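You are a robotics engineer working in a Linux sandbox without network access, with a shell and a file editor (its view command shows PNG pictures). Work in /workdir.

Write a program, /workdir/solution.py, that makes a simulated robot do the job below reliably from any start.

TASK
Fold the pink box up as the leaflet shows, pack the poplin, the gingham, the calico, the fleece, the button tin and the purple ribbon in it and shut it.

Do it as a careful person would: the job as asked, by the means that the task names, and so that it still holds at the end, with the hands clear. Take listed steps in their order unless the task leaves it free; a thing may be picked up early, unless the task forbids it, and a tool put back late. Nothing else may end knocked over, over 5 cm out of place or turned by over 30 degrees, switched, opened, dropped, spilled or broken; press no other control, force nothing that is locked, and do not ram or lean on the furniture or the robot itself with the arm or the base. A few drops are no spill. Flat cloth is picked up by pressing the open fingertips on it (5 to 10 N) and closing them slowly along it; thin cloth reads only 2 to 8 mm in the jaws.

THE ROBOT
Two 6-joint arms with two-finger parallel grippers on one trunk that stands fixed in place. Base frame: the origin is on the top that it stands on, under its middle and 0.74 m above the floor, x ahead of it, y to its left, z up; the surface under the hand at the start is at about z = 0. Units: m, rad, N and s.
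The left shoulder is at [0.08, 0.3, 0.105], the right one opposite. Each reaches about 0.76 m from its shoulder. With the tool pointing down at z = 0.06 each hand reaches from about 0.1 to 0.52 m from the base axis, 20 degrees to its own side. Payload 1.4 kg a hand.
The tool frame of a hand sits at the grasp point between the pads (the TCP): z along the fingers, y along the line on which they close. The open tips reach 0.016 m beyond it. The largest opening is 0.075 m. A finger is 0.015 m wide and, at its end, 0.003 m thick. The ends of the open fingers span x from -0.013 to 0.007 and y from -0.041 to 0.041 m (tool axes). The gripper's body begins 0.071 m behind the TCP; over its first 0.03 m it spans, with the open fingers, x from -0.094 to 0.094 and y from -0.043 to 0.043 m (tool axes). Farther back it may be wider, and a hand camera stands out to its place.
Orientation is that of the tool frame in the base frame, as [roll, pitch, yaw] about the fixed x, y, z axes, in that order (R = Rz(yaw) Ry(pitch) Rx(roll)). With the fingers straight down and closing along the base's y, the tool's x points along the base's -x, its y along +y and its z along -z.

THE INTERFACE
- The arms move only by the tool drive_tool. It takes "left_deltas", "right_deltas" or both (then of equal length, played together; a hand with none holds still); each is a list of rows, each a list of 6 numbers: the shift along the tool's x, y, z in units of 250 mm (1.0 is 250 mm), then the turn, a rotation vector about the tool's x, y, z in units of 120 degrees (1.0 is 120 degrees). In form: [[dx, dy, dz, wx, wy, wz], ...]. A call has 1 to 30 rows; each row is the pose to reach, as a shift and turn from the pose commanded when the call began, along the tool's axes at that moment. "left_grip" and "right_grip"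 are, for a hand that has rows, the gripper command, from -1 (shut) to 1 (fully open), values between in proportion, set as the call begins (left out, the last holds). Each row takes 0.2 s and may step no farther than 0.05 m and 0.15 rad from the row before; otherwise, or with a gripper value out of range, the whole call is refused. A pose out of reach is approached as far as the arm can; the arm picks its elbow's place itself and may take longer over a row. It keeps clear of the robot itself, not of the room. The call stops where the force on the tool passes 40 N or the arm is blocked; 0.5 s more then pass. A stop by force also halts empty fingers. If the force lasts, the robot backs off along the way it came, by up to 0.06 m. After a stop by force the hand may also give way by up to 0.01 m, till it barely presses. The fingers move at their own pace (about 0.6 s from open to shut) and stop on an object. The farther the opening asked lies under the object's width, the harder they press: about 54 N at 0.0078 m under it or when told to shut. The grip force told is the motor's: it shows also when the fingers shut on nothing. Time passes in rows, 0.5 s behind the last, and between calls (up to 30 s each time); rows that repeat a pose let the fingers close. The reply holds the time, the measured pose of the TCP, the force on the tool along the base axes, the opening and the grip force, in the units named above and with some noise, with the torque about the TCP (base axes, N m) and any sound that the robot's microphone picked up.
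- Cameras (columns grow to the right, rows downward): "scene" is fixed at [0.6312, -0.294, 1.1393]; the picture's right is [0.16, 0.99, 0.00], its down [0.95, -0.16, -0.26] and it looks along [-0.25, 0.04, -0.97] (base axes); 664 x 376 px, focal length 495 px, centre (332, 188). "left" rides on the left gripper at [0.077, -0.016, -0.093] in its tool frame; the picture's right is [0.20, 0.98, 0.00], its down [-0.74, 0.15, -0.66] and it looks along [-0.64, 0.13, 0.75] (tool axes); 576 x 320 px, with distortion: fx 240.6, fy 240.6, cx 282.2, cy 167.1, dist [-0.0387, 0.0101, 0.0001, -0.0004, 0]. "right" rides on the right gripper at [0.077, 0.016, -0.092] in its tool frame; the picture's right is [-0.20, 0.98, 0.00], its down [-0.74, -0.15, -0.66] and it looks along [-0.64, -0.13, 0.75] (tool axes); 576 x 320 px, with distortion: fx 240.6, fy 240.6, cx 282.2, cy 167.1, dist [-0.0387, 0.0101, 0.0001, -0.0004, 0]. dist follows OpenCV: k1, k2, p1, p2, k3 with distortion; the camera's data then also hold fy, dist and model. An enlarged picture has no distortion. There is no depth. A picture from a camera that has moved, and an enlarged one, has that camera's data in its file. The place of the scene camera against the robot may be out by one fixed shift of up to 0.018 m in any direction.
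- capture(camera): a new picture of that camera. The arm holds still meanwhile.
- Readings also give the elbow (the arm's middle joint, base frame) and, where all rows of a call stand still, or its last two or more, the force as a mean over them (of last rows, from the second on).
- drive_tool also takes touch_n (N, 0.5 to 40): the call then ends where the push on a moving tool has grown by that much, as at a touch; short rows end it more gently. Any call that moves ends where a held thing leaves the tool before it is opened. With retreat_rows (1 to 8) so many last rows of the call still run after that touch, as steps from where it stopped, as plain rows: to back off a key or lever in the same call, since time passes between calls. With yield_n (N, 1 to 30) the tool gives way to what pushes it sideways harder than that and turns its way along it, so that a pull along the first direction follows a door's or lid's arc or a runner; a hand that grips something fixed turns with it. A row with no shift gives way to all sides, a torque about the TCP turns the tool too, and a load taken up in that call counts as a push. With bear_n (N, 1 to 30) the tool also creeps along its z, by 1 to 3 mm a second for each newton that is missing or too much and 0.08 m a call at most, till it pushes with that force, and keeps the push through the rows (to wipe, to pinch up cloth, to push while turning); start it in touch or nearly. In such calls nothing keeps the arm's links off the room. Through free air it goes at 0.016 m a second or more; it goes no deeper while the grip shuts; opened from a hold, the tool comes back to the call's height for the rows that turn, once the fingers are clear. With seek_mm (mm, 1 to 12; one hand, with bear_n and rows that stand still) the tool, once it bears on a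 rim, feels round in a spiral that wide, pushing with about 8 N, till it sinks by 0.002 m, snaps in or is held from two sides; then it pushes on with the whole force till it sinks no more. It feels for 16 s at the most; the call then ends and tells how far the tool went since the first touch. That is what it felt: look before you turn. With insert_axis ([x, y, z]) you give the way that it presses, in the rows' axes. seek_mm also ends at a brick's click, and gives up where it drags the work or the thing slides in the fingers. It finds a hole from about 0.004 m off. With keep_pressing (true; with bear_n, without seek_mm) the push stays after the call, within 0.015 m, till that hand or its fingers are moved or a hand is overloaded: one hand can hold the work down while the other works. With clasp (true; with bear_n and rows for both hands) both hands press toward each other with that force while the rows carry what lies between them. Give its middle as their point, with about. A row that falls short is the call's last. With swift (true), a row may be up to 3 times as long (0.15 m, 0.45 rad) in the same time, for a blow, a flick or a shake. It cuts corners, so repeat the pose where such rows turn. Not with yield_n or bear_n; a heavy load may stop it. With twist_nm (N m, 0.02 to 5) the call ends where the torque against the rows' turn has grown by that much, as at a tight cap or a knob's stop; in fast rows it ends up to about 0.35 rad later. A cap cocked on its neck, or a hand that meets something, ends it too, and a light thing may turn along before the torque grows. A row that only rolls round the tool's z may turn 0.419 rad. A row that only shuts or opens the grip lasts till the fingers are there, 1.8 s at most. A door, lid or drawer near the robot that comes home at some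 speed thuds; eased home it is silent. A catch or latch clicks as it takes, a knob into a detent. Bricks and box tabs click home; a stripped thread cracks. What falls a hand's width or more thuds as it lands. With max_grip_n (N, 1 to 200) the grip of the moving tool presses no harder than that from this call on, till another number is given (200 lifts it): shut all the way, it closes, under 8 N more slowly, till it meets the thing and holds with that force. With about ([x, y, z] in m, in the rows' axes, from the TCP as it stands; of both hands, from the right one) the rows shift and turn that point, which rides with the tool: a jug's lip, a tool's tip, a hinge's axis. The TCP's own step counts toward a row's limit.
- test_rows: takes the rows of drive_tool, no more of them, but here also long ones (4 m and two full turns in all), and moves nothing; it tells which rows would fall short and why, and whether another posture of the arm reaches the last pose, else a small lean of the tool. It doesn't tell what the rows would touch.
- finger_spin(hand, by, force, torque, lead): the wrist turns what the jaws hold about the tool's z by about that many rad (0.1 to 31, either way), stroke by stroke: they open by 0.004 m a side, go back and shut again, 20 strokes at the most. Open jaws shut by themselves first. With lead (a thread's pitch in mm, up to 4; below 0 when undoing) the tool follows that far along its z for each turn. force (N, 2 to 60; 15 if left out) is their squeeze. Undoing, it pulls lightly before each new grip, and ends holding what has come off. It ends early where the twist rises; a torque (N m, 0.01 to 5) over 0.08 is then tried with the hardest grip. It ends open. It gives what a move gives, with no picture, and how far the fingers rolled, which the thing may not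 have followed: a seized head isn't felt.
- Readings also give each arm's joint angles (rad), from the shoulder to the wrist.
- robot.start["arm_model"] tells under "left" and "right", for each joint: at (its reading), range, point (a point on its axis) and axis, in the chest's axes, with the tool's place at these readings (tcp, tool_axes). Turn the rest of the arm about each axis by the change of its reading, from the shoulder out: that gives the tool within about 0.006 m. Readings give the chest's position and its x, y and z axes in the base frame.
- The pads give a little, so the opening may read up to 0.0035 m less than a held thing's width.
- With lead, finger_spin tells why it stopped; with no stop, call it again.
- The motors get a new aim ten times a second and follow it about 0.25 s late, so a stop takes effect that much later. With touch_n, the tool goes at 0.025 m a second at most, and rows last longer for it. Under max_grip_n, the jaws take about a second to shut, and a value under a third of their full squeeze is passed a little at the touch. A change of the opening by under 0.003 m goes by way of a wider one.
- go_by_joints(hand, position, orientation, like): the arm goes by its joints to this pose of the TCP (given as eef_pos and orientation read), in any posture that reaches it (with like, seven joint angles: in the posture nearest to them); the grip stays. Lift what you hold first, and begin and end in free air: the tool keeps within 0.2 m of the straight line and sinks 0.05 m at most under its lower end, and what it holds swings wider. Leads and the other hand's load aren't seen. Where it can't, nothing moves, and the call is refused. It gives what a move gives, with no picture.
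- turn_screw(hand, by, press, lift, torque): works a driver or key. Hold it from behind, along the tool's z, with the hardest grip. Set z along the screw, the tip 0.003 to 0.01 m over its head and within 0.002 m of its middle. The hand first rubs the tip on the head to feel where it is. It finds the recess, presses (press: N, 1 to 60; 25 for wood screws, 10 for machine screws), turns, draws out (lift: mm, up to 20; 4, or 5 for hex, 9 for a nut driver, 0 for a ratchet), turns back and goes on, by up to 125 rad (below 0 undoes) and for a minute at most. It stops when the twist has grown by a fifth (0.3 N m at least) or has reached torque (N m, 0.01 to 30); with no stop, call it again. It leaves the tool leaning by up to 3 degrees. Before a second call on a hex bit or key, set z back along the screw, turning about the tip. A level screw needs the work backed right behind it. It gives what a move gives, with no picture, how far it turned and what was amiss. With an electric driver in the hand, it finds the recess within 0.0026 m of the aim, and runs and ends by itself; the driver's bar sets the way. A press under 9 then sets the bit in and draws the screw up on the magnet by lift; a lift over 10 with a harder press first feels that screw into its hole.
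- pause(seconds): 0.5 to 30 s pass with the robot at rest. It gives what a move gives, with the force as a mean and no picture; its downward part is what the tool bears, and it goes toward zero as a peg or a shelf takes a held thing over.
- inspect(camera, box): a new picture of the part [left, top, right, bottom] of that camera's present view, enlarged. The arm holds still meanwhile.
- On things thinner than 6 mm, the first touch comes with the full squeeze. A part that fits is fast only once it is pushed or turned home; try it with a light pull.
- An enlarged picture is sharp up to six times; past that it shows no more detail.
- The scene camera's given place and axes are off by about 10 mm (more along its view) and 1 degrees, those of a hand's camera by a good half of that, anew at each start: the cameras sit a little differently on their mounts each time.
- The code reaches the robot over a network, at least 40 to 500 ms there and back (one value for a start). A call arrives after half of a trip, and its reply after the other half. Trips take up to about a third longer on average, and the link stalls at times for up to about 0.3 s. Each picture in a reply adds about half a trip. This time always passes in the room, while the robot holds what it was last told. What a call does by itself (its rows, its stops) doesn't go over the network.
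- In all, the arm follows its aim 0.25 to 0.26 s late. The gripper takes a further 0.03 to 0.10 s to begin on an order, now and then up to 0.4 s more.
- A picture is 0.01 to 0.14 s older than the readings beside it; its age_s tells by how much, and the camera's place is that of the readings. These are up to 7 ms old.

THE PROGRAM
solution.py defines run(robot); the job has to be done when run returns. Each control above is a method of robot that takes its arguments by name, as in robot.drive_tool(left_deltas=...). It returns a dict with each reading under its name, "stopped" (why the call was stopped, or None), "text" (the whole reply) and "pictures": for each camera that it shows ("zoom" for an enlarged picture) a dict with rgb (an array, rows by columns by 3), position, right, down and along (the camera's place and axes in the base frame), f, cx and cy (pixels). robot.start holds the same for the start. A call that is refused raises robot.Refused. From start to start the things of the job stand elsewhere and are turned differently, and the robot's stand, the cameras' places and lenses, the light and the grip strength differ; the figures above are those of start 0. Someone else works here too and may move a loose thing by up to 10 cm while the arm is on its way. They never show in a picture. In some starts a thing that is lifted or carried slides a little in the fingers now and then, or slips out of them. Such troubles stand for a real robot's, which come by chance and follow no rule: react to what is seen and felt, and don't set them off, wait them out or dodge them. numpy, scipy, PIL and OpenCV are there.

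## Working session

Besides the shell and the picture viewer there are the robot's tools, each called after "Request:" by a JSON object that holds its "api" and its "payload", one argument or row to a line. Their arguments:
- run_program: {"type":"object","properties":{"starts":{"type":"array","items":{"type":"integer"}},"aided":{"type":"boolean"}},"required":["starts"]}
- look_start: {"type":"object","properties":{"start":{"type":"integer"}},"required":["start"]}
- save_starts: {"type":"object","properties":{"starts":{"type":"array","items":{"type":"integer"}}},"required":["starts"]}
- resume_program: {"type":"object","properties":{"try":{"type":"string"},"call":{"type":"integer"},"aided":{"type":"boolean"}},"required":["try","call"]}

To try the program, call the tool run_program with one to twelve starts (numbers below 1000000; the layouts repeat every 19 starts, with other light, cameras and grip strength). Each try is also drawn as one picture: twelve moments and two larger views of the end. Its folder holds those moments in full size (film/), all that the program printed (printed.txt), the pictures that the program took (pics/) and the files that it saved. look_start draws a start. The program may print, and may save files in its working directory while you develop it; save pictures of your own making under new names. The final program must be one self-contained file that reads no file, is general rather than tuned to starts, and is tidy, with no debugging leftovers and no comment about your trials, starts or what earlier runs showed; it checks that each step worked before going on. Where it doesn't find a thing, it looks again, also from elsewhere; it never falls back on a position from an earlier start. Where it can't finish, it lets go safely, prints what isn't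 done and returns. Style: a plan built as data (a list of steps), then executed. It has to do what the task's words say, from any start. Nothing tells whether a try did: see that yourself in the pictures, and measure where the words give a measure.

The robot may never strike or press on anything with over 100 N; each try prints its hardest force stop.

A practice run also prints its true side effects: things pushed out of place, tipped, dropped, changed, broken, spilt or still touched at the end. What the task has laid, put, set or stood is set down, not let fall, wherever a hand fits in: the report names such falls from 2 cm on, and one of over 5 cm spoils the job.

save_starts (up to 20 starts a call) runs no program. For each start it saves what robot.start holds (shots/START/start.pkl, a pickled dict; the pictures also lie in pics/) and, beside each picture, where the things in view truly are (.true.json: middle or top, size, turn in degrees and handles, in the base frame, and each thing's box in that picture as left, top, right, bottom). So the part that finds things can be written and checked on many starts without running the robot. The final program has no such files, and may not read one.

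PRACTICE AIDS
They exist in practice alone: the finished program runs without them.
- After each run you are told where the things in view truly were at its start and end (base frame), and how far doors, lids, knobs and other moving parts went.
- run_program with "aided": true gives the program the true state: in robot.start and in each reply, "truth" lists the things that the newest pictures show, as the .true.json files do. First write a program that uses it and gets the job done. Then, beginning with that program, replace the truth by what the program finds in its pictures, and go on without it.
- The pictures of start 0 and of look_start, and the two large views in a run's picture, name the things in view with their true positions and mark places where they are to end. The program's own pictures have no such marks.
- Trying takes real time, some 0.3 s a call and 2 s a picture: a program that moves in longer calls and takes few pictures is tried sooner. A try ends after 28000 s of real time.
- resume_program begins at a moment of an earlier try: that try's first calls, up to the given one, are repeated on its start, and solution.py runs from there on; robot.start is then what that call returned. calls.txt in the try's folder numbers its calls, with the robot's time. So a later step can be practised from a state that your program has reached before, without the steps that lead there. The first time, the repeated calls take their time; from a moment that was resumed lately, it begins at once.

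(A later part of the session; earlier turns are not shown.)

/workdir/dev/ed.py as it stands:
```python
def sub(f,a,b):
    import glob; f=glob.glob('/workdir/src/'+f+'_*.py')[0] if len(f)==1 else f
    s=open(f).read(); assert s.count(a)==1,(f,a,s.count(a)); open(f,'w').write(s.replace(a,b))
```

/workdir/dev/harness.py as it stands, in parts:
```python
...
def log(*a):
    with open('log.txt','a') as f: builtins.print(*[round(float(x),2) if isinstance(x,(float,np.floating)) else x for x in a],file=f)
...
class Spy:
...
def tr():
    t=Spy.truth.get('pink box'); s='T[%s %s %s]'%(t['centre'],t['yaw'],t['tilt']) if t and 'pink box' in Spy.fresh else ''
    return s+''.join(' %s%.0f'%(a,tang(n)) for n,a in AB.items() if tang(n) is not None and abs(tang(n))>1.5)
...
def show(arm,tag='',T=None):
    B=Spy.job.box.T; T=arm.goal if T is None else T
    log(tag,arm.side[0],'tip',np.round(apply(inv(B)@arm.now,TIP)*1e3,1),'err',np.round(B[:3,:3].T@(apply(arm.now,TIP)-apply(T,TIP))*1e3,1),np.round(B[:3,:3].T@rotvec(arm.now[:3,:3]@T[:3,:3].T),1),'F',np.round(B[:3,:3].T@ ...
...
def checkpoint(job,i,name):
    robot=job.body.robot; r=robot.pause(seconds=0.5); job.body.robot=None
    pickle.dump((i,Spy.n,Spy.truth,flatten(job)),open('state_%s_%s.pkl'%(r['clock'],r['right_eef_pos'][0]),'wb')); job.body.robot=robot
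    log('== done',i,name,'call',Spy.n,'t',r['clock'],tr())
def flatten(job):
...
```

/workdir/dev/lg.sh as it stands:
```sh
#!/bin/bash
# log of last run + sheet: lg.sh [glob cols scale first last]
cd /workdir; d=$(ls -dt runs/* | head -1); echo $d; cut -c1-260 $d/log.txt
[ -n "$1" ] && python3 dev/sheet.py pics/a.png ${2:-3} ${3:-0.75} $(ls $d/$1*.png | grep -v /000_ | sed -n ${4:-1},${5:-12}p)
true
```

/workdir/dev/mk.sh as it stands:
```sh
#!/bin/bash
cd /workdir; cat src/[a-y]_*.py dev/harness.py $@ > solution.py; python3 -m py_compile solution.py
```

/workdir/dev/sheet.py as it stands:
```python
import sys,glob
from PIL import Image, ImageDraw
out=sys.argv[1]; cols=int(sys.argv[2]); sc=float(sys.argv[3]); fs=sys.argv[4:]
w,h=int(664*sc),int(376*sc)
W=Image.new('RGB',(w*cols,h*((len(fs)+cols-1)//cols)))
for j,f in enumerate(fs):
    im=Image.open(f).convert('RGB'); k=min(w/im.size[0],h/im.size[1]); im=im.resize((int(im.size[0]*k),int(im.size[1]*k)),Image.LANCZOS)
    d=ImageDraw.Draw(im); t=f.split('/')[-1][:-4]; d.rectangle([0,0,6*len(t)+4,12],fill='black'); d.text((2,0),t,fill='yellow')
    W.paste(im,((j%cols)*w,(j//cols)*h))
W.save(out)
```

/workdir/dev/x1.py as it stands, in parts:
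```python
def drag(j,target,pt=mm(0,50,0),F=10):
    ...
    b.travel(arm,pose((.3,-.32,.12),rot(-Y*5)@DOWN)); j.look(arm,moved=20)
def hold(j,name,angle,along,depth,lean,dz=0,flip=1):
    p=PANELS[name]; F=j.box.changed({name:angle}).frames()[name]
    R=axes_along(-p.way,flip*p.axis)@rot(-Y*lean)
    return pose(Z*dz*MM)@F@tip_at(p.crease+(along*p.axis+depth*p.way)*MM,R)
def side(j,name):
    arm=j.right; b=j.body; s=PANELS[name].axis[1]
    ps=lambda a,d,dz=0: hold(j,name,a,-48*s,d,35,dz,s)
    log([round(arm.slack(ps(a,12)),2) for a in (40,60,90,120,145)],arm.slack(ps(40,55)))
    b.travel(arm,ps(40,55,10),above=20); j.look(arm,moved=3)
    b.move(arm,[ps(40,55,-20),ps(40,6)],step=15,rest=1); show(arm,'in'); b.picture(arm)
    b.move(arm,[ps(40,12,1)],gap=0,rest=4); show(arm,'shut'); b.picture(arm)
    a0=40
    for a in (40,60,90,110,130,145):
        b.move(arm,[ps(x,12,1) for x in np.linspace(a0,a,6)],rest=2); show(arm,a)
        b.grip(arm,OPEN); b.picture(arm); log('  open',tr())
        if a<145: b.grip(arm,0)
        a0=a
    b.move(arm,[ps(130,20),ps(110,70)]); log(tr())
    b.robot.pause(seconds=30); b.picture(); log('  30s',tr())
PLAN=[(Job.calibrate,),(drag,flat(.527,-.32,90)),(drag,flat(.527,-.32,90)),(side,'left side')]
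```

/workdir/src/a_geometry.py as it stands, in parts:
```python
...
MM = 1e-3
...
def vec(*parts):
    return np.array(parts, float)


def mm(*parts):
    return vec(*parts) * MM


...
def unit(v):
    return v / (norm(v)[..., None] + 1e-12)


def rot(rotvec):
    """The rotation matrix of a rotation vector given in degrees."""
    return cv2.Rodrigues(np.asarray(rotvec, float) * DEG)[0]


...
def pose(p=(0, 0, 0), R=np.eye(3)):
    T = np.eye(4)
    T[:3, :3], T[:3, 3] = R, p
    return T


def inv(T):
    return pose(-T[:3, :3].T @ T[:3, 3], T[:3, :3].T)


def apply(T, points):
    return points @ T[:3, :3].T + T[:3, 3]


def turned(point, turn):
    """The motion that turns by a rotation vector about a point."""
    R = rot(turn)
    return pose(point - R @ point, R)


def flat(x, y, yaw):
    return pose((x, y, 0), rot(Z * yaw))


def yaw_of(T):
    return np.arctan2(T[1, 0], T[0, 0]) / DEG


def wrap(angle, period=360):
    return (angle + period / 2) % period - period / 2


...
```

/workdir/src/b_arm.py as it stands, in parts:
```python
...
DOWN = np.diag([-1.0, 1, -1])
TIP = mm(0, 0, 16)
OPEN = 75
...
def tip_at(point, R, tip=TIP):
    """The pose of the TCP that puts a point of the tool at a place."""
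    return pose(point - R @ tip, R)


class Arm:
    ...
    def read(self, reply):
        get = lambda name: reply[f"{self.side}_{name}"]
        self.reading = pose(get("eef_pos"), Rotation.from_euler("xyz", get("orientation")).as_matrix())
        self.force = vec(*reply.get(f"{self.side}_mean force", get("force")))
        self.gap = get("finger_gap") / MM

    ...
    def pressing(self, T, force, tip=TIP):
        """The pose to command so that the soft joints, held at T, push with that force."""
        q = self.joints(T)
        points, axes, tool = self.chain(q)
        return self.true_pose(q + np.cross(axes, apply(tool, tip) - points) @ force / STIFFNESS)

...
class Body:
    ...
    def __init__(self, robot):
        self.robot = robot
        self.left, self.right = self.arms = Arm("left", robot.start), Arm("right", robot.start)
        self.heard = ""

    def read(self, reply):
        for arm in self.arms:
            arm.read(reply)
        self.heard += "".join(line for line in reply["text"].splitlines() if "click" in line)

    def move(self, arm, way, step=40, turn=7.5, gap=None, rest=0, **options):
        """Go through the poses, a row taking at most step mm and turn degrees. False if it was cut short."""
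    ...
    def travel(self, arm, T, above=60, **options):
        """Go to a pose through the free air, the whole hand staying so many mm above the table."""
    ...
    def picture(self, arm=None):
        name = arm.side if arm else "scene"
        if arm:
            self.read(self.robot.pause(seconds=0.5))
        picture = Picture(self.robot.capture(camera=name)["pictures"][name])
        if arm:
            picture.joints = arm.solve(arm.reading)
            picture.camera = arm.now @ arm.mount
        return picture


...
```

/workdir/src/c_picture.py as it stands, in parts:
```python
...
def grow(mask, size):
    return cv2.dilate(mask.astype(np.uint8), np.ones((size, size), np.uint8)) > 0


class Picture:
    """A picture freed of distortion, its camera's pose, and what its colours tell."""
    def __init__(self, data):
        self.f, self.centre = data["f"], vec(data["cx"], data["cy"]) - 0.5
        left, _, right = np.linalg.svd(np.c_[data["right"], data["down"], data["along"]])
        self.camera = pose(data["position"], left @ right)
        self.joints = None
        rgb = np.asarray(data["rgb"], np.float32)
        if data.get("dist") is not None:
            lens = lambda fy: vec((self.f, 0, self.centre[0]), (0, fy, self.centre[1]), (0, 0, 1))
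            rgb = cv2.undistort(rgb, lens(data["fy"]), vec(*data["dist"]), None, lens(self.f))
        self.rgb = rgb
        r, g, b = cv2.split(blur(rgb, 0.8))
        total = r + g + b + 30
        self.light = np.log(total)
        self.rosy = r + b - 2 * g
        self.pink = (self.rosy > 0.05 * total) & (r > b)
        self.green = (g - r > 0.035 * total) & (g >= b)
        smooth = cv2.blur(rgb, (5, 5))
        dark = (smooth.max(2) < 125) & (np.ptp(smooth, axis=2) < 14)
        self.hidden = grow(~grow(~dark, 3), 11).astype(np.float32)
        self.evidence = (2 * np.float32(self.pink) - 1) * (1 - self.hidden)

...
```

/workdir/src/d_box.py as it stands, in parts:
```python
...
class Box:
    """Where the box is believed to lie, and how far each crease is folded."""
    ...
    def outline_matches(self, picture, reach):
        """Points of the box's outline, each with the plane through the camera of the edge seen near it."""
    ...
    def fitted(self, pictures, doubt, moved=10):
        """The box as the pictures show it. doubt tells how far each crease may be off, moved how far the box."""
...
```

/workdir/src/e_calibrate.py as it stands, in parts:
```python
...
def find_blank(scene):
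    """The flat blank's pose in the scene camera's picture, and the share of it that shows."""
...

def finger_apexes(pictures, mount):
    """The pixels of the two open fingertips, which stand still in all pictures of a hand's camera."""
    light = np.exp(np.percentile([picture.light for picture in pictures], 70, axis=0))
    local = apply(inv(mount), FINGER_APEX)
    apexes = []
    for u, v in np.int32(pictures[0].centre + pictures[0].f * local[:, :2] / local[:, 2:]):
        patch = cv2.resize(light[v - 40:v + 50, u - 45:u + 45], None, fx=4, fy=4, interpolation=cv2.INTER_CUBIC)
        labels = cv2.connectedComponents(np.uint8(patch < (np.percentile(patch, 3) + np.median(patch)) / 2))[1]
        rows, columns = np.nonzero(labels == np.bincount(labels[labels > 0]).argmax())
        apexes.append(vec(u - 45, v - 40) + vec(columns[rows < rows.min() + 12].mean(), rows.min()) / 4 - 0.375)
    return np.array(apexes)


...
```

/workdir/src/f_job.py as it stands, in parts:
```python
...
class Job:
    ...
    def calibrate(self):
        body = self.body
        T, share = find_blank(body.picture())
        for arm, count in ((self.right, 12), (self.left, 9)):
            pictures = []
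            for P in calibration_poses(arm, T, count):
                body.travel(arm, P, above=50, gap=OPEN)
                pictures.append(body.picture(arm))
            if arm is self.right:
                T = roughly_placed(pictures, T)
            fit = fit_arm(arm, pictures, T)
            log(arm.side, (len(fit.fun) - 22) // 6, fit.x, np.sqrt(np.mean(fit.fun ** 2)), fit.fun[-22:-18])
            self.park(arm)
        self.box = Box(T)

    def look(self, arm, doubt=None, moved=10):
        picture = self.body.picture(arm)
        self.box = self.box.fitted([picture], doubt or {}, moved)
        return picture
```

Request:
{"api": "run_program", "payload": {
  "starts": [15],
  "aided": true
}}

```text
start 15: the program ran to its end; ended at 228 s after 129 calls; force stops 0; side effects: none; picture: runs/016_start15/film.png
truly, at the start (base frame, m): pink box middle [0.313, -0.298, 0.002], turned 84.0 degrees; poplin middle [0.279, 0.215, 0.016], turned -35.0 degrees; gingham middle [0.367, 0.146, 0.016], turned -40.0 degrees; calico middle [0.231, 0.153, 0.016], turned -41.0 degrees; fleece middle [0.32, 0.084, 0.016], turned -36.0 degrees; button tin middle [0.189, 0.087, 0.017], turned -38.0 degrees; purple ribbon middle [0.268, 0.026, 0.017], turned -38.0 degrees; pink box front wall middle [0.404, -0.308, 0.002], turned to -0.0 degrees (shut 90.0, open 0.0); pink box wall top middle [0.426, -0.311, 0.002], turned to -0.0 degrees (shut 90.0, open 0.0); pink box inner wall middle [0.448, -0.313, 0.002], turned to 0.0 degrees (shut 90.0, open 0.0); pink box right front ear middle [0.418, -0.188, 0.002], turned to 0.0 degrees (shut 90.0, open 0.0); pink box left front ear middle [0.391, -0.429, 0.002], turned to 0.0 degrees (shut 90.0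, open 0.0); pink box right side middle [0.326, -0.178, 0.002], turned to 0.0 degrees (shut 90.0, open 0.0); pink box left side middle [0.299, -0.418, 0.002], turned to 0.0 degrees (shut 90.0, open 0.0); pink box back wall middle [0.222, -0.288, 0.002], turned to -0.0 degrees (shut 90.0, open 0.0); pink box right back ear middle [0.236, -0.168, 0.002], turned to 0.0 degrees (shut 90.0, open 0.0)
truly, at the end (base frame, m): pink box middle [0.48, -0.295, 0.002], turned 93.0 degrees; poplin middle [0.279, 0.215, 0.016], turned -35.0 degrees; pink box inside top [0.479, -0.296, 0.003], turned 93.0 degrees; gingham middle [0.367, 0.146, 0.016], turned -40.0 degrees; calico middle [0.231, 0.153, 0.016], turned -41.0 degrees; fleece middle [0.32, 0.084, 0.016], turned -36.0 degrees; button tin middle [0.189, 0.087, 0.017], turned -38.0 degrees; purple ribbon middle [0.268, 0.026, 0.017], turned -38.0 degrees; pink box left side middle [0.487, -0.416, 0.002], turned to 0.2 degrees (shut 90.0, open 0.0); pink box left front ear middle [0.579, -0.411, 0.002], turned to -0.0 degrees (shut 90.0, open 0.0); pink box front wall middle [0.572, -0.291, 0.002], turned to -0.0 degrees (shut 90.0, open 0.0); pink box left back ear middle [0.396, -0.421, 0.002], turned to 0.4 degrees (shut 90.0, open 0.0); pink box wall top middle [0.594, -0.29, 0.002], turned to -0.0 degrees (shut 90.0, open 0.0); pink box inner wall middle [0.617, -0.288, 0.002], turned to -0.0 degrees (shut 90.0, open 0.0); pink box back wall middle [0.389, -0.3, 0.002], turned to 0.0 degrees (shut 90.0, open 0.0); pink box left lid wing middle [0.307, -0.416, 0.002], turned to 0.0 degrees (shut 90.0, open 0.0)
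truly, parts that move: pink box front wall turns from 90 (shut) to 0 (open) degrees: -0 at the start, -0 to 0.3 on the way, -0 at the end; pink box wall top turns from 90 (shut) to 0 (open) degrees: -0 at the start, -0 to -0 on the way, -0 at the end; pink box inner wall turns from 90 (shut) to 0 (open) degrees: 0 at the start, 0 to 0 on the way, -0 at the end; pink box right front ear turns from 90 (shut) to 0 (open) degrees: 0 at the start, 0 to 0 on the way, -0 at the end; pink box left front ear turns from 90 (shut) to 0 (open) degrees: 0 at the start, 0 to 0 on the way, -0 at the end; pink box right side turns from 90 (shut) to 0 (open) degrees: 0 at the start, 0 to 0.4 on the way, 0.4 at the end; pink box left side turns from 90 (shut) to 0 (open) degrees: 0 at the start, -0.2 to 0.3 on the way, 0.2 at the end; pink box back wall turns from 90 (shut) to 0 (open) degrees: -0 at the start, -0.1 to 0.1 on the way, 0 at the end
```

```bash
cd /workdir; dev/lg.sh
```

```text
runs/016_start15
right 12 [ 6.49  3.21 -1.07  0.07 -0.44  0.81  0.   -0.18 -0.15  1.42  1.67 -1.3   2.36 -2.28 -8.82  0.29  0.03 -0.41] 1.03 [-0.89 -0.26 -0.18 -0.98]
left 9 [18.6  -1.25 -2.59 -0.05 -0.44  0.38  0.   -0.56  0.76  3.5  -0.76 -2.32  0.96  0.59 -7.36  0.46  0.08  0.26] 0.77 [ 0.96 -0.15  0.33  1.02]
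== done 0 calibrate call 69 t 113.3 T[[0.313, -0.298, 0.002] 84.0 0]
down r tip [ 0.1 49.9  5.6] err [ 0.1 -0.1  2.6] [-0.2  0.  -0.1] F [-0.7 -0.6 -0.2] gap 75.0 T[[0.313, -0.298, 0.002] 84.0 0]
press r tip [-1.2 51.1  2.3] err [-1.2  1.1 -0.7] [-0.   0.1 -0.2] F [ 0.2 -0.4  8.1] gap 75.0 T[[0.313, -0.298, 0.002] 84.0 0]
dragged r tip [  -7.1 -116.8    0.8] err [-4.6 47.7 -2.2] [10.6  1.5 -0.8] F [-0.1  5.7  8.4] gap 75.0 T[[0.443, -0.316, 0.002] 88.0 0]
 fit 77 E[[ 454.87 -318.09    0.09] 87.8 130] | T[[0.452, -0.316, 0.002] 87.0 0]
== done 1 drag call 78 t 129.4 T[[0.452, -0.316, 0.002] 87.0 0]
down r tip [ 0.  49.5  3.8] err [ 0.  -0.5  0.9] [-0.2 -0.1  0. ] F [-0.2 -0.6 -0.2] gap 75.0 T[[0.452, -0.316, 0.002] 87.0 0]
press r tip [-0.7 50.5  1.4] err [-0.7  0.4 -1.6] [-0.   0.1 -0.1] F [-0.4  0.2  8.5] gap 75.0 T[[0.452, -0.316, 0.002] 87.0 0]
dragged r tip [-2.1 25.9  0.8] err [-1.  48.1 -2.1] [10.8  0.4 -0.8] F [0.3 5.9 8.8] gap 75.0 T[[0.473, -0.318, 0.002] 88.0 0]
 fit 86 E[[ 482.87 -319.71    0.17] 88.7 133] | T[[0.481, -0.318, 0.002] 88.0 0]
== done 2 drag call 87 t 142.7 T[[0.481, -0.318, 0.002] 88.0 0]
[np.float64(0.51), np.float64(0.82), np.float64(1.19), np.float64(1.16), np.float64(0.74)] 0.5
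 fit 90 E[[ 481.12 -319.46    0.13] 89.0 19] | T[[0.481, -0.318, 0.002] 88.0 0]
in r tip [-136.1  -50.3   30.4] err [-30.   -2.3  25.1] [-3.6  2.5 -2.9] F [-6.   5.   7.4] gap 74.7 T[[0.481, -0.318, 0.002] 88.0 0]
shut r tip [-112.9  -47.5   12.9] err [-2.2  0.5  2.7] [-0.4  0.3 -0.4] F [ 1.1  1.1 -0. ] gap 0.0 T[[0.479, -0.312, 0.002] 89.0 0]
40 r tip [-112.8  -47.6   12.8] err [-2.1  0.4  2.6] [-0.4  0.3 -0.4] F [0.8 0.9 0.3] gap 0.0 T[[0.479, -0.312, 0.002] 89.0 0]
  open T[[0.481, -0.314, 0.002] 89.0 0]
60 r tip [-107.9  -47.2   11.2] err [-0.4  0.8 -1.7] [ 0.2 -0.4 -0.2] F [-1.5 -1.8 -0.2] gap 0.0 T[[0.48, -0.314, 0.002] 89.0 0]
  open T[[0.481, -0.315, 0.002] 89.0 0]
90 r tip [-102.   -47.9   11.6] err [-0.5  0.1 -2.9] [ 0.3 -0.2 -0.1] F [-0.7 -1.9  0.1] gap 0.0 T[[0.481, -0.312, 0.002] 90.0 0]
  open T[[0.481, -0.312, 0.002] 90.0 0]
110 r tip [-97.4 -48.1  12.4] err [ 0.  -0.1 -1.4] [-0.  -0.2 -0.2] F [-0.3 -1.3 -0.1] gap 0.0 T[[0.481, -0.312, 0.002] 90.0 0]
  open T[[0.482, -0.308, 0.002] 90.0 0]
130 r tip [-93.9 -47.7  13.8] err [-0.1  0.3  2.1] [-0.1 -0.1 -0.1] F [-0.   0.   0.5] gap 0.0 T[[0.482, -0.308, 0.002] 90.0 0]
  open T[[0.482, -0.307, 0.002] 90.0 0]
145 r tip [-92.3 -48.2  11.1] err [-0.7 -0.2  1.7] [-0.1 -0.2 -0. ] F [-0.2 -0.1  0.9] gap 0.0 T[[0.482, -0.307, 0.002] 90.0 0]
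  open T[[0.483, -0.305, 0.002] 91.0 0]
T[[0.48, -0.295, 0.002] 93.0 0]
  30s T[[0.48, -0.295, 0.002] 93.0 0]
== done 3 side call 129 t 227.6 T[[0.48, -0.295, 0.002] 93.0 0]
```

```bash
cd /workdir; python3 - <<'EOF'
exec(open('dev/ed.py').read())
s=open('dev/x1.py').read()
s='''def drag(j,target,pt=mm(0,50,0),F=6):
    arm=j.right; b=j.body; A=flat(*j.box.T[:2,3],yaw_of(j.box.T)); d=wrap(yaw_of(target)-yaw_of(A))
    u=unit(apply(target,pt)-apply(A,pt))
    def ps(t,z,f,k=0,e=0):
        p=apply(A,pt)*(1-t)+apply(target,pt)*t+e
        return arm.pressing(tip_at(p+Z*z*MM,rot(Z*d*(t-.5))@rot(-Y*5)@DOWN),-Z*f+u*f*k)
    b.travel(arm,ps(0,25,0),above=25,gap=OPEN)
    b.move(arm,[ps(0,3,0),ps(0,3,F/2),ps(0,3,F)]+[ps(t,3,F,.6) for t in np.linspace(0,1,8)],step=20,rest=1); show(arm,'dragged',ps(1,3,0))
    e=(apply(ps(1,3,0),TIP)-apply(arm.now,TIP))*vec(1,1,0)
    b.move(arm,[ps(1,3,F,.6,e)],rest=1); show(arm,'dragged',ps(1,3,0))
    b.move(arm,[ps(1,3,0),ps(1,50,0)]); j.box=Box(target,j.box.angles)
    b.travel(arm,pose((.3,-.32,.12),rot(-Y*5)@DOWN)); j.look(arm,moved=20)
'''+s[s.index('def hold'):]
s=s.replace("(drag,flat(.527,-.32,90)),(drag","(drag")
open('dev/x1.py','w').write(s)
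EOF
dev/mk.sh dev/x1.py
```

```text
(no output)
```

Request:
{"api": "resume_program", "payload": {
  "try": "016_start15",
  "call": 69,
  "aided": true
}}

```text
start 15: the program ran to its end; ended at 129 s after 8 calls; force stops 0; side effects: none; picture: runs/017_start15/film.png
truly, at the start (base frame, m): pink box middle [0.313, -0.298, 0.002], turned 84.0 degrees; poplin middle [0.279, 0.215, 0.016], turned -35.0 degrees; gingham middle [0.367, 0.146, 0.016], turned -40.0 degrees; calico middle [0.231, 0.153, 0.016], turned -41.0 degrees; fleece middle [0.32, 0.084, 0.016], turned -36.0 degrees; button tin middle [0.189, 0.087, 0.017], turned -38.0 degrees; purple ribbon middle [0.268, 0.026, 0.017], turned -38.0 degrees; pink box front wall middle [0.404, -0.308, 0.002], turned to -0.0 degrees (shut 90.0, open 0.0); pink box wall top middle [0.426, -0.311, 0.002], turned to -0.0 degrees (shut 90.0, open 0.0); pink box inner wall middle [0.448, -0.313, 0.002], turned to 0.0 degrees (shut 90.0, open 0.0); pink box right front ear middle [0.418, -0.188, 0.002], turned to 0.0 degrees (shut 90.0, open 0.0); pink box left front ear middle [0.391, -0.429, 0.002], turned to 0.0 degrees (shut 90.0, open 0.0); pink box right side middle [0.326, -0.178, 0.002], turned to 0.0 degrees (shut 90.0, open 0.0); pink box left side middle [0.299, -0.418, 0.002], turned to 0.0 degrees (shut 90.0, open 0.0); pink box back wall middle [0.222, -0.288, 0.002], turned to -0.0 degrees (shut 90.0, open 0.0); pink box right back ear middle [0.236, -0.168, 0.002], turned to 0.0 degrees (shut 90.0, open 0.0)
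truly, at the end (base frame, m): pink box middle [0.453, -0.314, 0.002], turned 84.0 degrees; poplin middle [0.279, 0.215, 0.016], turned -35.0 degrees; pink box inside top [0.451, -0.314, 0.003], turned 84.0 degrees; gingham middle [0.367, 0.146, 0.016], turned -40.0 degrees; calico middle [0.231, 0.153, 0.016], turned -41.0 degrees; fleece middle [0.32, 0.084, 0.016], turned -36.0 degrees; button tin middle [0.189, 0.087, 0.017], turned -38.0 degrees; purple ribbon middle [0.268, 0.026, 0.017], turned -38.0 degrees; pink box lid middle [0.276, -0.295, 0.002], turned to -0.0 degrees (shut 90.0, open 0.0); pink box back wall middle [0.362, -0.304, 0.002], turned to 0.0 degrees (shut 90.0, open 0.0); pink box left lid wing middle [0.262, -0.406, 0.002], turned to 0.0 degrees (shut 90.0, open 0.0); pink box lid flap middle [0.195, -0.286, 0.002], turned to 0.0 degrees (shut 90.0, open 0.0); pink box left back ear middle [0.35, -0.424, 0.002], turned to 0.3 degrees (shut 90.0, open 0.0); pink box right lid wing middle [0.286, -0.184, 0.002], turned to 0.1 degrees (shut 90.0, open 0.0); pink box right back ear middle [0.376, -0.184, 0.002], turned to 0.3 degrees (shut 90.0, open 0.0); pink box left side middle [0.44, -0.434, 0.002], turned to 0.2 degrees (shut 90.0, open 0.0)
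truly, parts that move: pink box front wall turns from 90 (shut) to 0 (open) degrees: -0 at the start, -0 to 0.2 on the way, 0.2 at the end; pink box wall top turns from 90 (shut) to 0 (open) degrees: -0 at the start, -0 to -0 on the way, -0 at the end; pink box inner wall turns from 90 (shut) to 0 (open) degrees: 0 at the start, 0 to 0 on the way, -0 at the end; pink box right front ear turns from 90 (shut) to 0 (open) degrees: 0 at the start, 0 to 0 on the way, 0 at the end; pink box left front ear turns from 90 (shut) to 0 (open) degrees: 0 at the start, 0 to 0 on the way, 0 at the end; pink box right side turns from 90 (shut) to 0 (open) degrees: 0 at the start, 0 to 0.2 on the way, 0.2 at the end; pink box left side turns from 90 (shut) to 0 (open) degrees: 0 at the start, 0 to 0.2 on the way, 0.2 at the end; pink box back wall turns from 90 (shut) to 0 (open) degrees: -0 at the start, -0 to -0 on the way, 0 at the end
```

```bash
cd /workdir; dev/lg.sh pics/ 3 0.75
```

```text
runs/017_start15
resumed 016_start15/state_113.3_0.2727.pkl 113.3
dragged r tip [  -1.8 -171.8    2. ] err [ 0.7 -7.3 -1. ] [-1.7 -0.3 -0. ] F [0.4 4.1 3.8] gap 75.0 T[[0.452, -0.314, 0.002] 84.0 0]
dragged r tip [  -1.8 -172.     2.2] err [ 0.7 -7.6 -0.8] [-2.9 -0.3 -0. ] F [-0.3  0.5  5.3] gap 75.0 T[[0.453, -0.314, 0.002] 84.0 0]
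 fit 76 E[[ 552.66 -305.93   -0.01] 94.9 12] | T[[0.453, -0.314, 0.002] 84.0 0]
== done 1 drag call 77 t 128.6 T[[0.453, -0.314, 0.002] 84.0 0]
[np.float64(-0.13), np.float64(0.43), np.float64(0.8), np.float64(1.06), np.float64(0.81)] -0.21
Traceback (most recent call last):
  File "solution.py", line 728, in run
    execute(job,step) if 'execute' in globals() else step[0](job,*step[1:])
                                                     ~~~~~~~^^^^^^^^^^^^^^^
  File "solution.py", line 751, in side
    b.travel(arm,ps(40,55,10),above=20); j.look(arm,moved=3)
    ~~~~~~~~^^^^^^^^^^^^^^^^^^^^^^^^^^^
  File "solution.py", line 244, in travel
    if not self.move(arm, thin_out(arm.goal, way + [T]), **options):
           ~~~~~~~~~^^^^^^^^^^^^^^^^^^^^^^^^^^^^^^^^^^^^^^^^^^^^^^^
  File "solution.py", line 217, in move
    raise Failed(f"a place is out of the {arm.side} arm's reach")
<run_path>.Failed: a place is out of the right arm's reach
```

View /workdir/pics/a.png

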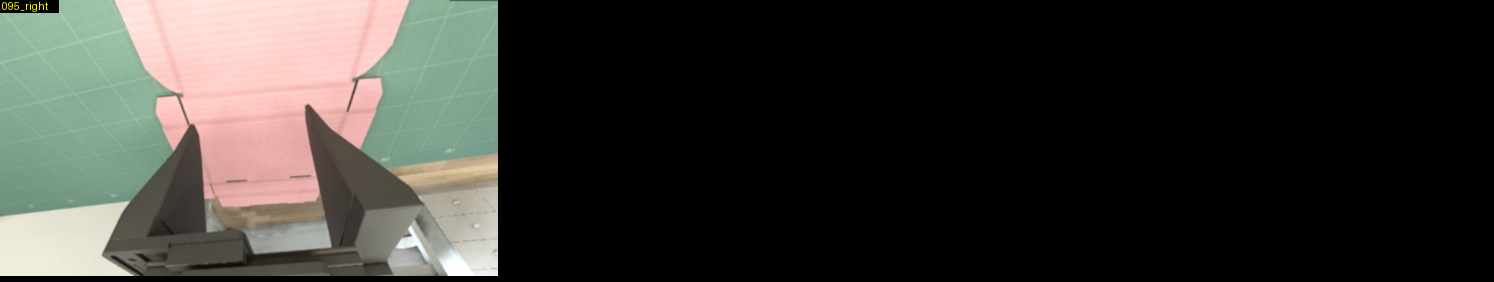

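```bash
cd /workdir; python3 - <<'EOF'
exec(open('dev/ed.py').read())
sub('c','''        dark = (smooth.max(2) < 125) & (np.ptp(smooth, axis=2) < 14)
        self.hidden = grow(~grow(~dark, 3), 11).astype(np.float32)
''','''        top, colour = smooth.max(2), np.ptp(smooth, axis=2)
        overhead = self.camera[2, 3] > 0.7
        robot = ((top < 125) & (colour < 14)) | (overhead & (colour < 0.13 * top))
        self.hidden = np.float32(grow(~grow(~robot, 5), 11 if overhead else 15))
''')
sub('e','''def finger_apexes(''','''def scene_camera(picture, T):
    """The scene camera's pose, corrected so that it sees the flat blank where the hands found it."""
    blank = Box(find_blank(picture)[0]).fitted([picture], {}, 5)
    given = picture.camera = T @ inv(blank.T) @ picture.camera
    _, points, planes = Box(T).outline_matches(picture, 4)
    moved = lambda x: pose(x[:3] * MM) @ turned(T[:3, 3], x[3:]) @ given
    misfit = lambda x: np.r_[(apply(inv(moved(x)), points) * planes).sum(1), x / vec(10, 10, 30, 1, 1, 1)]
    return moved(least_squares(misfit, np.zeros(6), loss="cauchy", f_scale=0.5).x)


def finger_apexes(''')
sub('b','''        self.heard = ""
''','''        self.heard = ""
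        self.scene_camera = Picture(robot.start["pictures"]["scene"]).camera
''')
sub('b','''            picture.camera = arm.now @ arm.mount
''','''        picture.camera = arm.now @ arm.mount if arm else self.scene_camera
''')
sub('f','''        self.box = Box(T)
''','''        body.scene_camera = scene_camera(body.picture(), T)
        self.box = Box(T)
''')
s=open('dev/x1.py').read()
s='''def drag(j,target,F=10,step=20,k0=.5,lean=5,pt=mm(0,50,0)):
    arm=j.right; b=j.body; A=flat(*j.box.T[:2,3],yaw_of(j.box.T)); d=wrap(yaw_of(target)-yaw_of(A))
    u=unit(apply(target,pt)-apply(A,pt))
    def ps(t,z,f,k=0,e=0):
        p=apply(A,pt)*(1-t)+apply(target,pt)*t+e
        return arm.pressing(tip_at(p+Z*z*MM,rot(Z*d*(t-.5))@rot(-Y*lean)@DOWN),-Z*f+u*f*k)
    b.travel(arm,ps(0,25,0),above=25,gap=OPEN)
    b.move(arm,[ps(0,3,0),ps(0,3,F/2),ps(0,3,F)]+[ps(t,3,F,k0) for t in np.linspace(0,1,5)],step=step,rest=1); show(arm,'dragged',ps(1,3,0))
    tip=apply(arm.now,TIP)
    b.move(arm,[ps(1,3,0),ps(1,50,0)]); 
    j.box=Box(find_blank(b.picture())[0]); j.look(None,moved=5)
    log(F,step,k0,lean,'tip moved',1e3*(tip-apply(A,pt)),'blank',1e3*(apply(j.box.T,pt)-apply(A,pt)),d,wrap(yaw_of(j.box.T)-yaw_of(A)))
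def lk(j):
    j.body.travel(j.right,pose((.3,-.32,.12),rot(-Y*5)@DOWN)); j.look(j.right,moved=5)
'''+s[s.index('def hold'):s.index('PLAN')]
s+='''PLAN=[(Job.calibrate,),(drag,flat(.45,-.32,90),16),(drag,flat(.35,-.32,90),10),(drag,flat(.45,-.32,90),10,7),(drag,flat(.45,-.42,90),10),(drag,flat(.43,-.36,130),10),(drag,flat(.45,-.32,90),10,20,.5,25),(drag,flat(.527,-.32,90),12,10,.6,25),(drag,flat(.53,-.32,90),12,10,.6),(lk,),(side,'left side')]
'''
open('dev/x1.py','w').write(s)
sub('dev/harness.py',"log('== done',i,name,'call',Spy.n,'t',r['clock'],tr())","log('== done',i,name,'call',Spy.n,'t',r['clock'])")
EOF
dev/mk.sh dev/x1.py
```

```text
(no output)
```

Request:
{"api": "run_program", "payload": {
  "starts": [15],
  "aided": true
}}

```text
start 15: the program ran to its end; ended at 189 s after 122 calls; force stops 0; side effects: none; picture: runs/018_start15/film.png
truly, at the start (base frame, m): pink box middle [0.313, -0.298, 0.002], turned 84.0 degrees; poplin middle [0.279, 0.215, 0.016], turned -35.0 degrees; gingham middle [0.367, 0.146, 0.016], turned -40.0 degrees; calico middle [0.231, 0.153, 0.016], turned -41.0 degrees; fleece middle [0.32, 0.084, 0.016], turned -36.0 degrees; button tin middle [0.189, 0.087, 0.017], turned -38.0 degrees; purple ribbon middle [0.268, 0.026, 0.017], turned -38.0 degrees; pink box front wall middle [0.404, -0.308, 0.002], turned to -0.0 degrees (shut 90.0, open 0.0); pink box wall top middle [0.426, -0.311, 0.002], turned to -0.0 degrees (shut 90.0, open 0.0); pink box inner wall middle [0.448, -0.313, 0.002], turned to 0.0 degrees (shut 90.0, open 0.0); pink box right front ear middle [0.418, -0.188, 0.002], turned to 0.0 degrees (shut 90.0, open 0.0); pink box left front ear middle [0.391, -0.429, 0.002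], turned to 0.0 degrees (shut 90.0, open 0.0); pink box right side middle [0.326, -0.178, 0.002], turned to 0.0 degrees (shut 90.0, open 0.0); pink box left side middle [0.299, -0.418, 0.002], turned to 0.0 degrees (shut 90.0, open 0.0); pink box back wall middle [0.222, -0.288, 0.002], turned to -0.0 degrees (shut 90.0, open 0.0); pink box right back ear middle [0.236, -0.168, 0.002], turned to 0.0 degrees (shut 90.0, open 0.0)
truly, at the end (base frame, m): pink box middle [0.541, -0.318, 0.002], turned 91.0 degrees; poplin middle [0.279, 0.215, 0.016], turned -35.0 degrees; pink box inside top [0.54, -0.319, 0.003], turned 91.0 degrees; gingham middle [0.367, 0.146, 0.016], turned -40.0 degrees; calico middle [0.231, 0.153, 0.016], turned -41.0 degrees; fleece middle [0.32, 0.084, 0.016], turned -36.0 degrees; button tin middle [0.189, 0.087, 0.017], turned -38.0 degrees; purple ribbon middle [0.268, 0.026, 0.017], turned -38.0 degrees; pink box lid flap middle [0.282, -0.323, 0.002], turned to 0.0 degrees (shut 90.0, open 0.0); pink box lid middle [0.364, -0.322, 0.002], turned to -0.1 degrees (shut 90.0, open 0.0); pink box right lid wing middle [0.36, -0.21, 0.002], turned to 0.2 degrees (shut 90.0, open 0.0); pink box left lid wing middle [0.364, -0.433, 0.002], turned to 0.1 degrees (shut 90.0, open 0.0); pink box back wall middle [0.45, -0.32, 0.002], turned to 0.1 degrees (shut 90.0, open 0.0); pink box right back ear middle [0.449, -0.199, 0.002], turned to 0.7 degrees (shut 90.0, open 0.0); pink box left back ear middle [0.453, -0.441, 0.002], turned to 0.6 degrees (shut 90.0, open 0.0); goods board middle [0.276, 0.119, 0.004], turned -38.0 degrees
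truly, parts that move: pink box front wall turns from 90 (shut) to 0 (open) degrees: -0 at the start, -0.1 to 0.3 on the way, -0.1 at the end; pink box wall top turns from 90 (shut) to 0 (open) degrees: -0 at the start, -0 to -0 on the way, -0 at the end; pink box inner wall turns from 90 (shut) to 0 (open) degrees: 0 at the start, 0 to 0 on the way, 0 at the end; pink box right front ear turns from 90 (shut) to 0 (open) degrees: 0 at the start, 0 to 0 on the way, 0 at the end; pink box left front ear turns from 90 (shut) to 0 (open) degrees: 0 at the start, 0 to 0 on the way, 0 at the end; pink box right side turns from 90 (shut) to 0 (open) degrees: 0 at the start, 0 to 0.6 on the way, 0.6 at the end; pink box left side turns from 90 (shut) to 0 (open) degrees: 0 at the start, 0 to 0.6 on the way, 0.6 at the end; pink box back wall turns from 90 (shut) to 0 (open) degrees: -0 at the start, -0 to 0.1 on the way, 0.1 at the end
```

```bash
cd /workdir; dev/lg.sh pics/ 3 0.7 42 53
```

```text
runs/018_start15
right 12 [ 6.56  3.19 -1.03  0.07 -0.44  0.76  0.   -0.18 -0.12  1.38  1.66 -1.33  2.41 -2.27 -8.78  0.26  0.04 -0.43] 1.0 [-0.94 -0.2  -0.25 -1.03]
left 9 [18.93 -1.67 -4.89 -0.07 -0.26  0.57  0.   -0.68  0.47  3.87 -0.78 -1.99  1.08  0.46 -7.4   0.42  0.17  0.19] 1.03 [0.64 0.02 0.15 0.93]
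 fit 69 E[[ 317.28 -280.62    0.03] 83.7 187] | T[[0.313, -0.298, 0.002] 84.0 0]
== done 0 calibrate call 70 t 113.9
dragged r tip [-11.7 -88.    0.8] err [-1.1 -0.1 -2.2] [ 0.3  0.2 -0.2] F [-0.3  6.9 14. ] gap 75.0 T[[0.422, -0.317, 0.002] 85.0 0]
 fit 75 E[[ 422.56 -318.52   -0.  ] 85.5 232] | T[[0.422, -0.317, 0.002] 85.0 0]
16 20 0.5 5 tip moved [136.05 -26.06   0.84] blank [108.77 -19.56  -0.01] 6.0 1.51
== done 1 drag call 76 t 124.2
dragged r tip [-12.9 129.5   1.7] err [-1.9  7.4 -1.3] [ 2.2  0.5 -0.3] F [-0.2 -4.3  9.2] gap 75.0 T[[0.365, -0.316, 0.002] 88.0 0]
 fit 81 E[[ 366.1  -317.78   -0.  ] 87.9 229] | T[[0.365, -0.316, 0.002] 88.0 0]
10 20 0.5 5 tip moved [-80.3   -6.68   1.73] blank [-56.58  -1.38  -0.01] 4.49 2.44
== done 2 drag call 82 t 131.2
dragged r tip [ -0.9 -34.2   1.5] err [ 0.1 -0.3 -1.5] [-0.3 -0.1 -0.1] F [-0.3  5.   8.2] gap 75.0 T[[0.436, -0.32, 0.002] 87.0 0]
 fit 87 E[[ 438.69 -321.05    0.  ] 87.6 231] | T[[0.438, -0.32, 0.002] 87.0 0]
10 7 0.5 5 tip moved [84.13 -3.91  1.47] blank [72.6 -3.  -0. ] 2.05 -0.31
== done 3 drag call 88 t 141.1
dragged r tip [-102.3   35.4    1.4] err [-1.8  0.8 -1.6] [ 0.2  0.5 -1.6] F [2.7 1.6 6.3] gap 75.0 T[[0.446, -0.394, 0.002] 87.0 0]
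 fit 93 E[[ 447.25 -394.63   -0.  ] 87.4 230] | T[[0.446, -0.394, 0.002] 87.0 0]
10 20 0.5 5 tip moved [  10.34 -102.81    1.37] blank [  8.57 -73.35  -0.01] 2.36 -0.27
== done 4 drag call 94 t 148.6
dragged r tip [-2.9 89.3  2.2] err [-2.8 33.7 -0.8] [ 7.4  0.8 -0.5] F [ 0.3 -2.4  9.6] gap 75.0 T[[0.435, -0.388, 0.002] 91.0 0]
 fit 99 E[[ 439.45 -389.09   -0.  ] 91.2 231] | T[[0.438, -0.388, 0.002] 91.0 0]
10 20 0.5 5 tip moved [-39.42  -1.08   2.22] blank [-7.84  2.24 -0.01] 42.64 3.79
== done 5 drag call 100 t 157.3
dragged r tip [72.3 39.9  3.4] err [2.4 1.8 0.4] [ 0.3 -0.2  1.4] F [-3.8  0.3  8.9] gap 75.0 T[[0.449, -0.337, 0.002] 90.0 0]
 fit 105 E[[ 449.26 -338.18   -0.  ] 90.3 226] | T[[0.449, -0.337, 0.002] 90.0 0]
10 20 0.5 25 tip moved [ 8.64 72.48  3.41] blank [ 9.8  51.64 -0.  ] -1.15 -0.83
== done 6 drag call 106 t 165.5
dragged r tip [ 19.2 -34.7   3.8] err [ 1.2 -6.9  0.8] [-1.8 -0.2  0.8] F [-2.   3.3  7.8] gap 75.0 T[[0.519, -0.324, 0.002] 91.0 0]
 fit 111 E[[ 518.81 -324.53    0.  ] 90.9 227] | T[[0.518, -0.324, 0.002] 91.0 0]
12 10 0.6 25 tip moved [84.6  19.7   3.76] blank [69.55 13.1  -0.  ] -0.32 0.63
== done 7 drag call 112 t 174.9
dragged r tip [ 9.3 24.6  1.1] err [  4.1 -14.1  -1.9] [-2.9 -0.4  0.9] F [-0.5  3.2  8.2] gap 75.0 T[[0.541, -0.319, 0.002] 91.0 0]
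 fit 117 E[[ 541.74 -319.17   -0.  ] 91.4 233] | T[[0.541, -0.318, 0.002] 91.0 0]
12 10 0.6 5 tip moved [25.22  9.7   1.14] blank [22.94  4.95 -0.01] -0.95 0.47
== done 8 drag call 118 t 183.6
 fit 121 E[[ 543.21 -319.53    0.17] 91.3 157] | T[[0.541, -0.318, 0.002] 91.0 0]
== done 9 lk call 122 t 188.8
[np.float64(0.32), np.float64(0.59), np.float64(0.9), np.float64(1.11), np.float64(0.78)] -0.21
Traceback (most recent call last):
  File "solution.py", line 742, in run
    execute(job,step) if 'execute' in globals() else step[0](job,*step[1:])
                                                     ~~~~~~~^^^^^^^^^^^^^^^
  File "solution.py", line 767, in side
    b.travel(arm,ps(40,55,10),above=20); j.look(arm,moved=3)
    ~~~~~~~~^^^^^^^^^^^^^^^^^^^^^^^^^^^
  File "solution.py", line 245, in travel
    if not self.move(arm, thin_out(arm.goal, way + [T]), **options):
           ~~~~~~~~~^^^^^^^^^^^^^^^^^^^^^^^^^^^^^^^^^^^^^^^^^^^^^^^
  File "solution.py", line 218, in move
    raise Failed(f"a place is out of the {arm.side} arm's reach")
<run_path>.Failed: a place is out of the right arm's reach
Traceback (most recent call last):
AttributeError: '_idat' object has no attribute 'fileno'

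During handling of the above exception, another exception occurred:

Traceback (most recent call last):
  File "/workdir/dev/sheet.py", line 10, in <module>
    W.save(out)
    ~~~~~~^^^^^
ValueError: cannot write empty image
```

View /workdir/pics/a.png

```bash
cd /workdir; python3 - <<'EOF'
exec(open('dev/ed.py').read())
sub('dev/x1.py','b.travel(arm,ps(40,55,10),above=20); j.look(arm,moved=3)','b.travel(arm,ps(40,28,30),above=20)')
sub('dev/x1.py','ps(40,55,-20)','ps(40,28)')
sub('dev/x1.py','a,-48*s,d,35','a,-40*s,d,35')
EOF
dev/mk.sh dev/x1.py
```

```text
(no output)
```

Request:
{"api": "resume_program", "payload": {
  "try": "018_start15",
  "call": 122,
  "aided": true
}}

```text
start 15: the program ran to its end; ended at 273 s after 40 calls; force stops 0; side effects: none; picture: runs/019_start15/film.png
truly, at the start (base frame, m): pink box middle [0.313, -0.298, 0.002], turned 84.0 degrees; poplin middle [0.279, 0.215, 0.016], turned -35.0 degrees; gingham middle [0.367, 0.146, 0.016], turned -40.0 degrees; calico middle [0.231, 0.153, 0.016], turned -41.0 degrees; fleece middle [0.32, 0.084, 0.016], turned -36.0 degrees; button tin middle [0.189, 0.087, 0.017], turned -38.0 degrees; purple ribbon middle [0.268, 0.026, 0.017], turned -38.0 degrees; pink box front wall middle [0.404, -0.308, 0.002], turned to -0.0 degrees (shut 90.0, open 0.0); pink box wall top middle [0.426, -0.311, 0.002], turned to -0.0 degrees (shut 90.0, open 0.0); pink box inner wall middle [0.448, -0.313, 0.002], turned to 0.0 degrees (shut 90.0, open 0.0); pink box right front ear middle [0.418, -0.188, 0.002], turned to 0.0 degrees (shut 90.0, open 0.0); pink box left front ear middle [0.391, -0.429, 0.002], turned to 0.0 degrees (shut 90.0, open 0.0); pink box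 right side middle [0.326, -0.178, 0.002], turned to 0.0 degrees (shut 90.0, open 0.0); pink box left side middle [0.299, -0.418, 0.002], turned to 0.0 degrees (shut 90.0, open 0.0); pink box back wall middle [0.222, -0.288, 0.002], turned to -0.0 degrees (shut 90.0, open 0.0); pink box right back ear middle [0.236, -0.168, 0.002], turned to 0.0 degrees (shut 90.0, open 0.0)
truly, at the end (base frame, m): pink box middle [0.559, -0.297, 0.001], turned 82.0 degrees; poplin middle [0.279, 0.215, 0.016], turned -35.0 degrees; pink box inside top [0.557, -0.297, 0.003], turned 82.0 degrees; gingham middle [0.367, 0.146, 0.016], turned -40.0 degrees; calico middle [0.231, 0.153, 0.016], turned -41.0 degrees; fleece middle [0.32, 0.084, 0.016], turned -36.0 degrees; button tin middle [0.189, 0.087, 0.017], turned -38.0 degrees; purple ribbon middle [0.268, 0.026, 0.017], turned -38.0 degrees; pink box left side middle [0.543, -0.408, 0.018], turned to 57.2 degrees (shut 90.0, open 0.0); pink box left front ear middle [0.634, -0.421, 0.017], turned to 0.5 degrees (shut 90.0, open 0.0); pink box left back ear middle [0.453, -0.396, 0.018], turned to -1.4 degrees (shut 90.0, open 0.0); pink box front wall middle [0.649, -0.31, 0.0], turned to -0.2 degrees (shut 90.0, open 0.0); pink box wall top middle [0.672, -0.313, 0.0], turned to -0.0 degrees (shut 90.0, open 0.0); pink box inner wall middle [0.694, -0.316, 0.0], turned to -0.0 degrees (shut 90.0, open 0.0); pink box back wall middle [0.468, -0.284, 0.002], turned to -0.5 degrees (shut 90.0, open 0.0); pink box left lid wing middle [0.365, -0.382, 0.002], turned to 0.1 degrees (shut 90.0, open 0.0)
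truly, parts that move: pink box front wall turns from 90 (shut) to 0 (open) degrees: -0 at the start, -0.5 to 0.3 on the way, -0.2 at the end; pink box wall top turns from 90 (shut) to 0 (open) degrees: -0 at the start, -0 to -0 on the way, -0 at the end; pink box inner wall turns from 90 (shut) to 0 (open) degrees: 0 at the start, 0 to 0 on the way, -0 at the end; pink box right front ear turns from 90 (shut) to 0 (open) degrees: 0 at the start, 0 to 0 on the way, 0 at the end; pink box left front ear turns from 90 (shut) to 0 (open) degrees: 0 at the start, 0 to 0.5 on the way, 0.5 at the end; pink box right side turns from 90 (shut) to 0 (open) degrees: 0 at the start, 0 to 1 on the way, 1 at the end; pink box left side turns from 90 (shut) to 0 (open) degrees: 0 at the start, 0 to 127.5 on the way, 57.2 at the end; pink box back wall turns from 90 (shut) to 0 (open) degrees: -0 at the start, -5 to 0.1 on the way, -0.5 at the end
```

```bash
cd /workdir; dev/lg.sh pics/ 3 0.8 2>&1 | tail -30
```

```text
runs/019_start15
resumed 018_start15/state_188.8_0.3003.pkl 188.8
[np.float64(0.4), np.float64(0.66), np.float64(0.95), np.float64(1.16), np.float64(0.78)] -0.21
in r tip [-110.   -43.1    7.4] err [-3.9 -3.1  2.1] [-1.   0.8  0.1] F [-2.3 -2.4  0.5] gap 75.0 T[[0.541, -0.318, 0.002] 91.0 0]
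shut r tip [-107.1  -40.5   13.6] err [ 3.6 -0.5  3.4] [-0.1 -1.4 -0.1] F [-0.2 -1.   0.5] gap 2.1 T[[0.536, -0.307, 0.002] 93.0 1] LS38
40 r tip [-107.1  -40.5   13.6] err [ 3.6 -0.5  3.4] [-0.1 -1.4 -0.1] F [-0.6 -1.1  0.4] gap 2.1 T[[0.536, -0.307, 0.002] 93.0 1] LS38
  open T[[0.535, -0.304, 0.002] 93.0 0] LS18
60 r tip [-101.   -39.3   19.7] err [6.5 0.7 6.8] [-0.1 -3.   0.1] F [-1.5 -1.9  2. ] gap 2.1 T[[0.53, -0.306, 0.002] 94.0 5] LS56
  open T[[0.53, -0.3, 0.002] 95.0 0] LS25
90 r tip [-95.7 -45.8  24.6] err [ 5.8 -5.8 10.1] [-1.9 -1.9  0.2] F [-0.2 -2.3  3.2] gap 1.8 T[[0.539, -0.31, 0.002] 92.0 10] LS87
  open T[[0.538, -0.301, 0.002] 93.0 0] LS43
110 r tip [-95.7 -45.6  18.9] err [ 1.7 -5.6  5.1] [-1.5 -0.8  0.3] F [-0.5 -2.4  1.4] gap 1.8 T[[0.55, -0.319, -0.001] 86.0 14] LS108
  open T[[0.554, -0.304, 0.001] 87.0 2] LS54
130 r tip [-93.  -42.6  14.5] err [ 0.8 -2.6  2.8] [-1.  -0.8  0.1] F [-0.3  0.2  0.5] gap 2.1 T[[0.558, -0.323, -0.003] 80.0 13] LS128
  open T[[0.562, -0.309, -0.005] 81.0 17] LS66 BW-3
145 r tip [-91.6 -41.3  12.2] err [ 0.  -1.3  2.8] [-0.5 -0.4  0.1] F [-0.2 -1.1  0.8] gap 0.0 T[[0.563, -0.302, 0.001] 79.0 2] LS57 BW-2
  open T[[0.56, -0.301, -0.003] 81.0 14] LS57 BW-5
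T[[0.559, -0.297, 0.001] 82.0 1] LS57
  30s T[[0.559, -0.297, 0.001] 82.0 1] LS57
== done 10 side call 162 t 273.2
```

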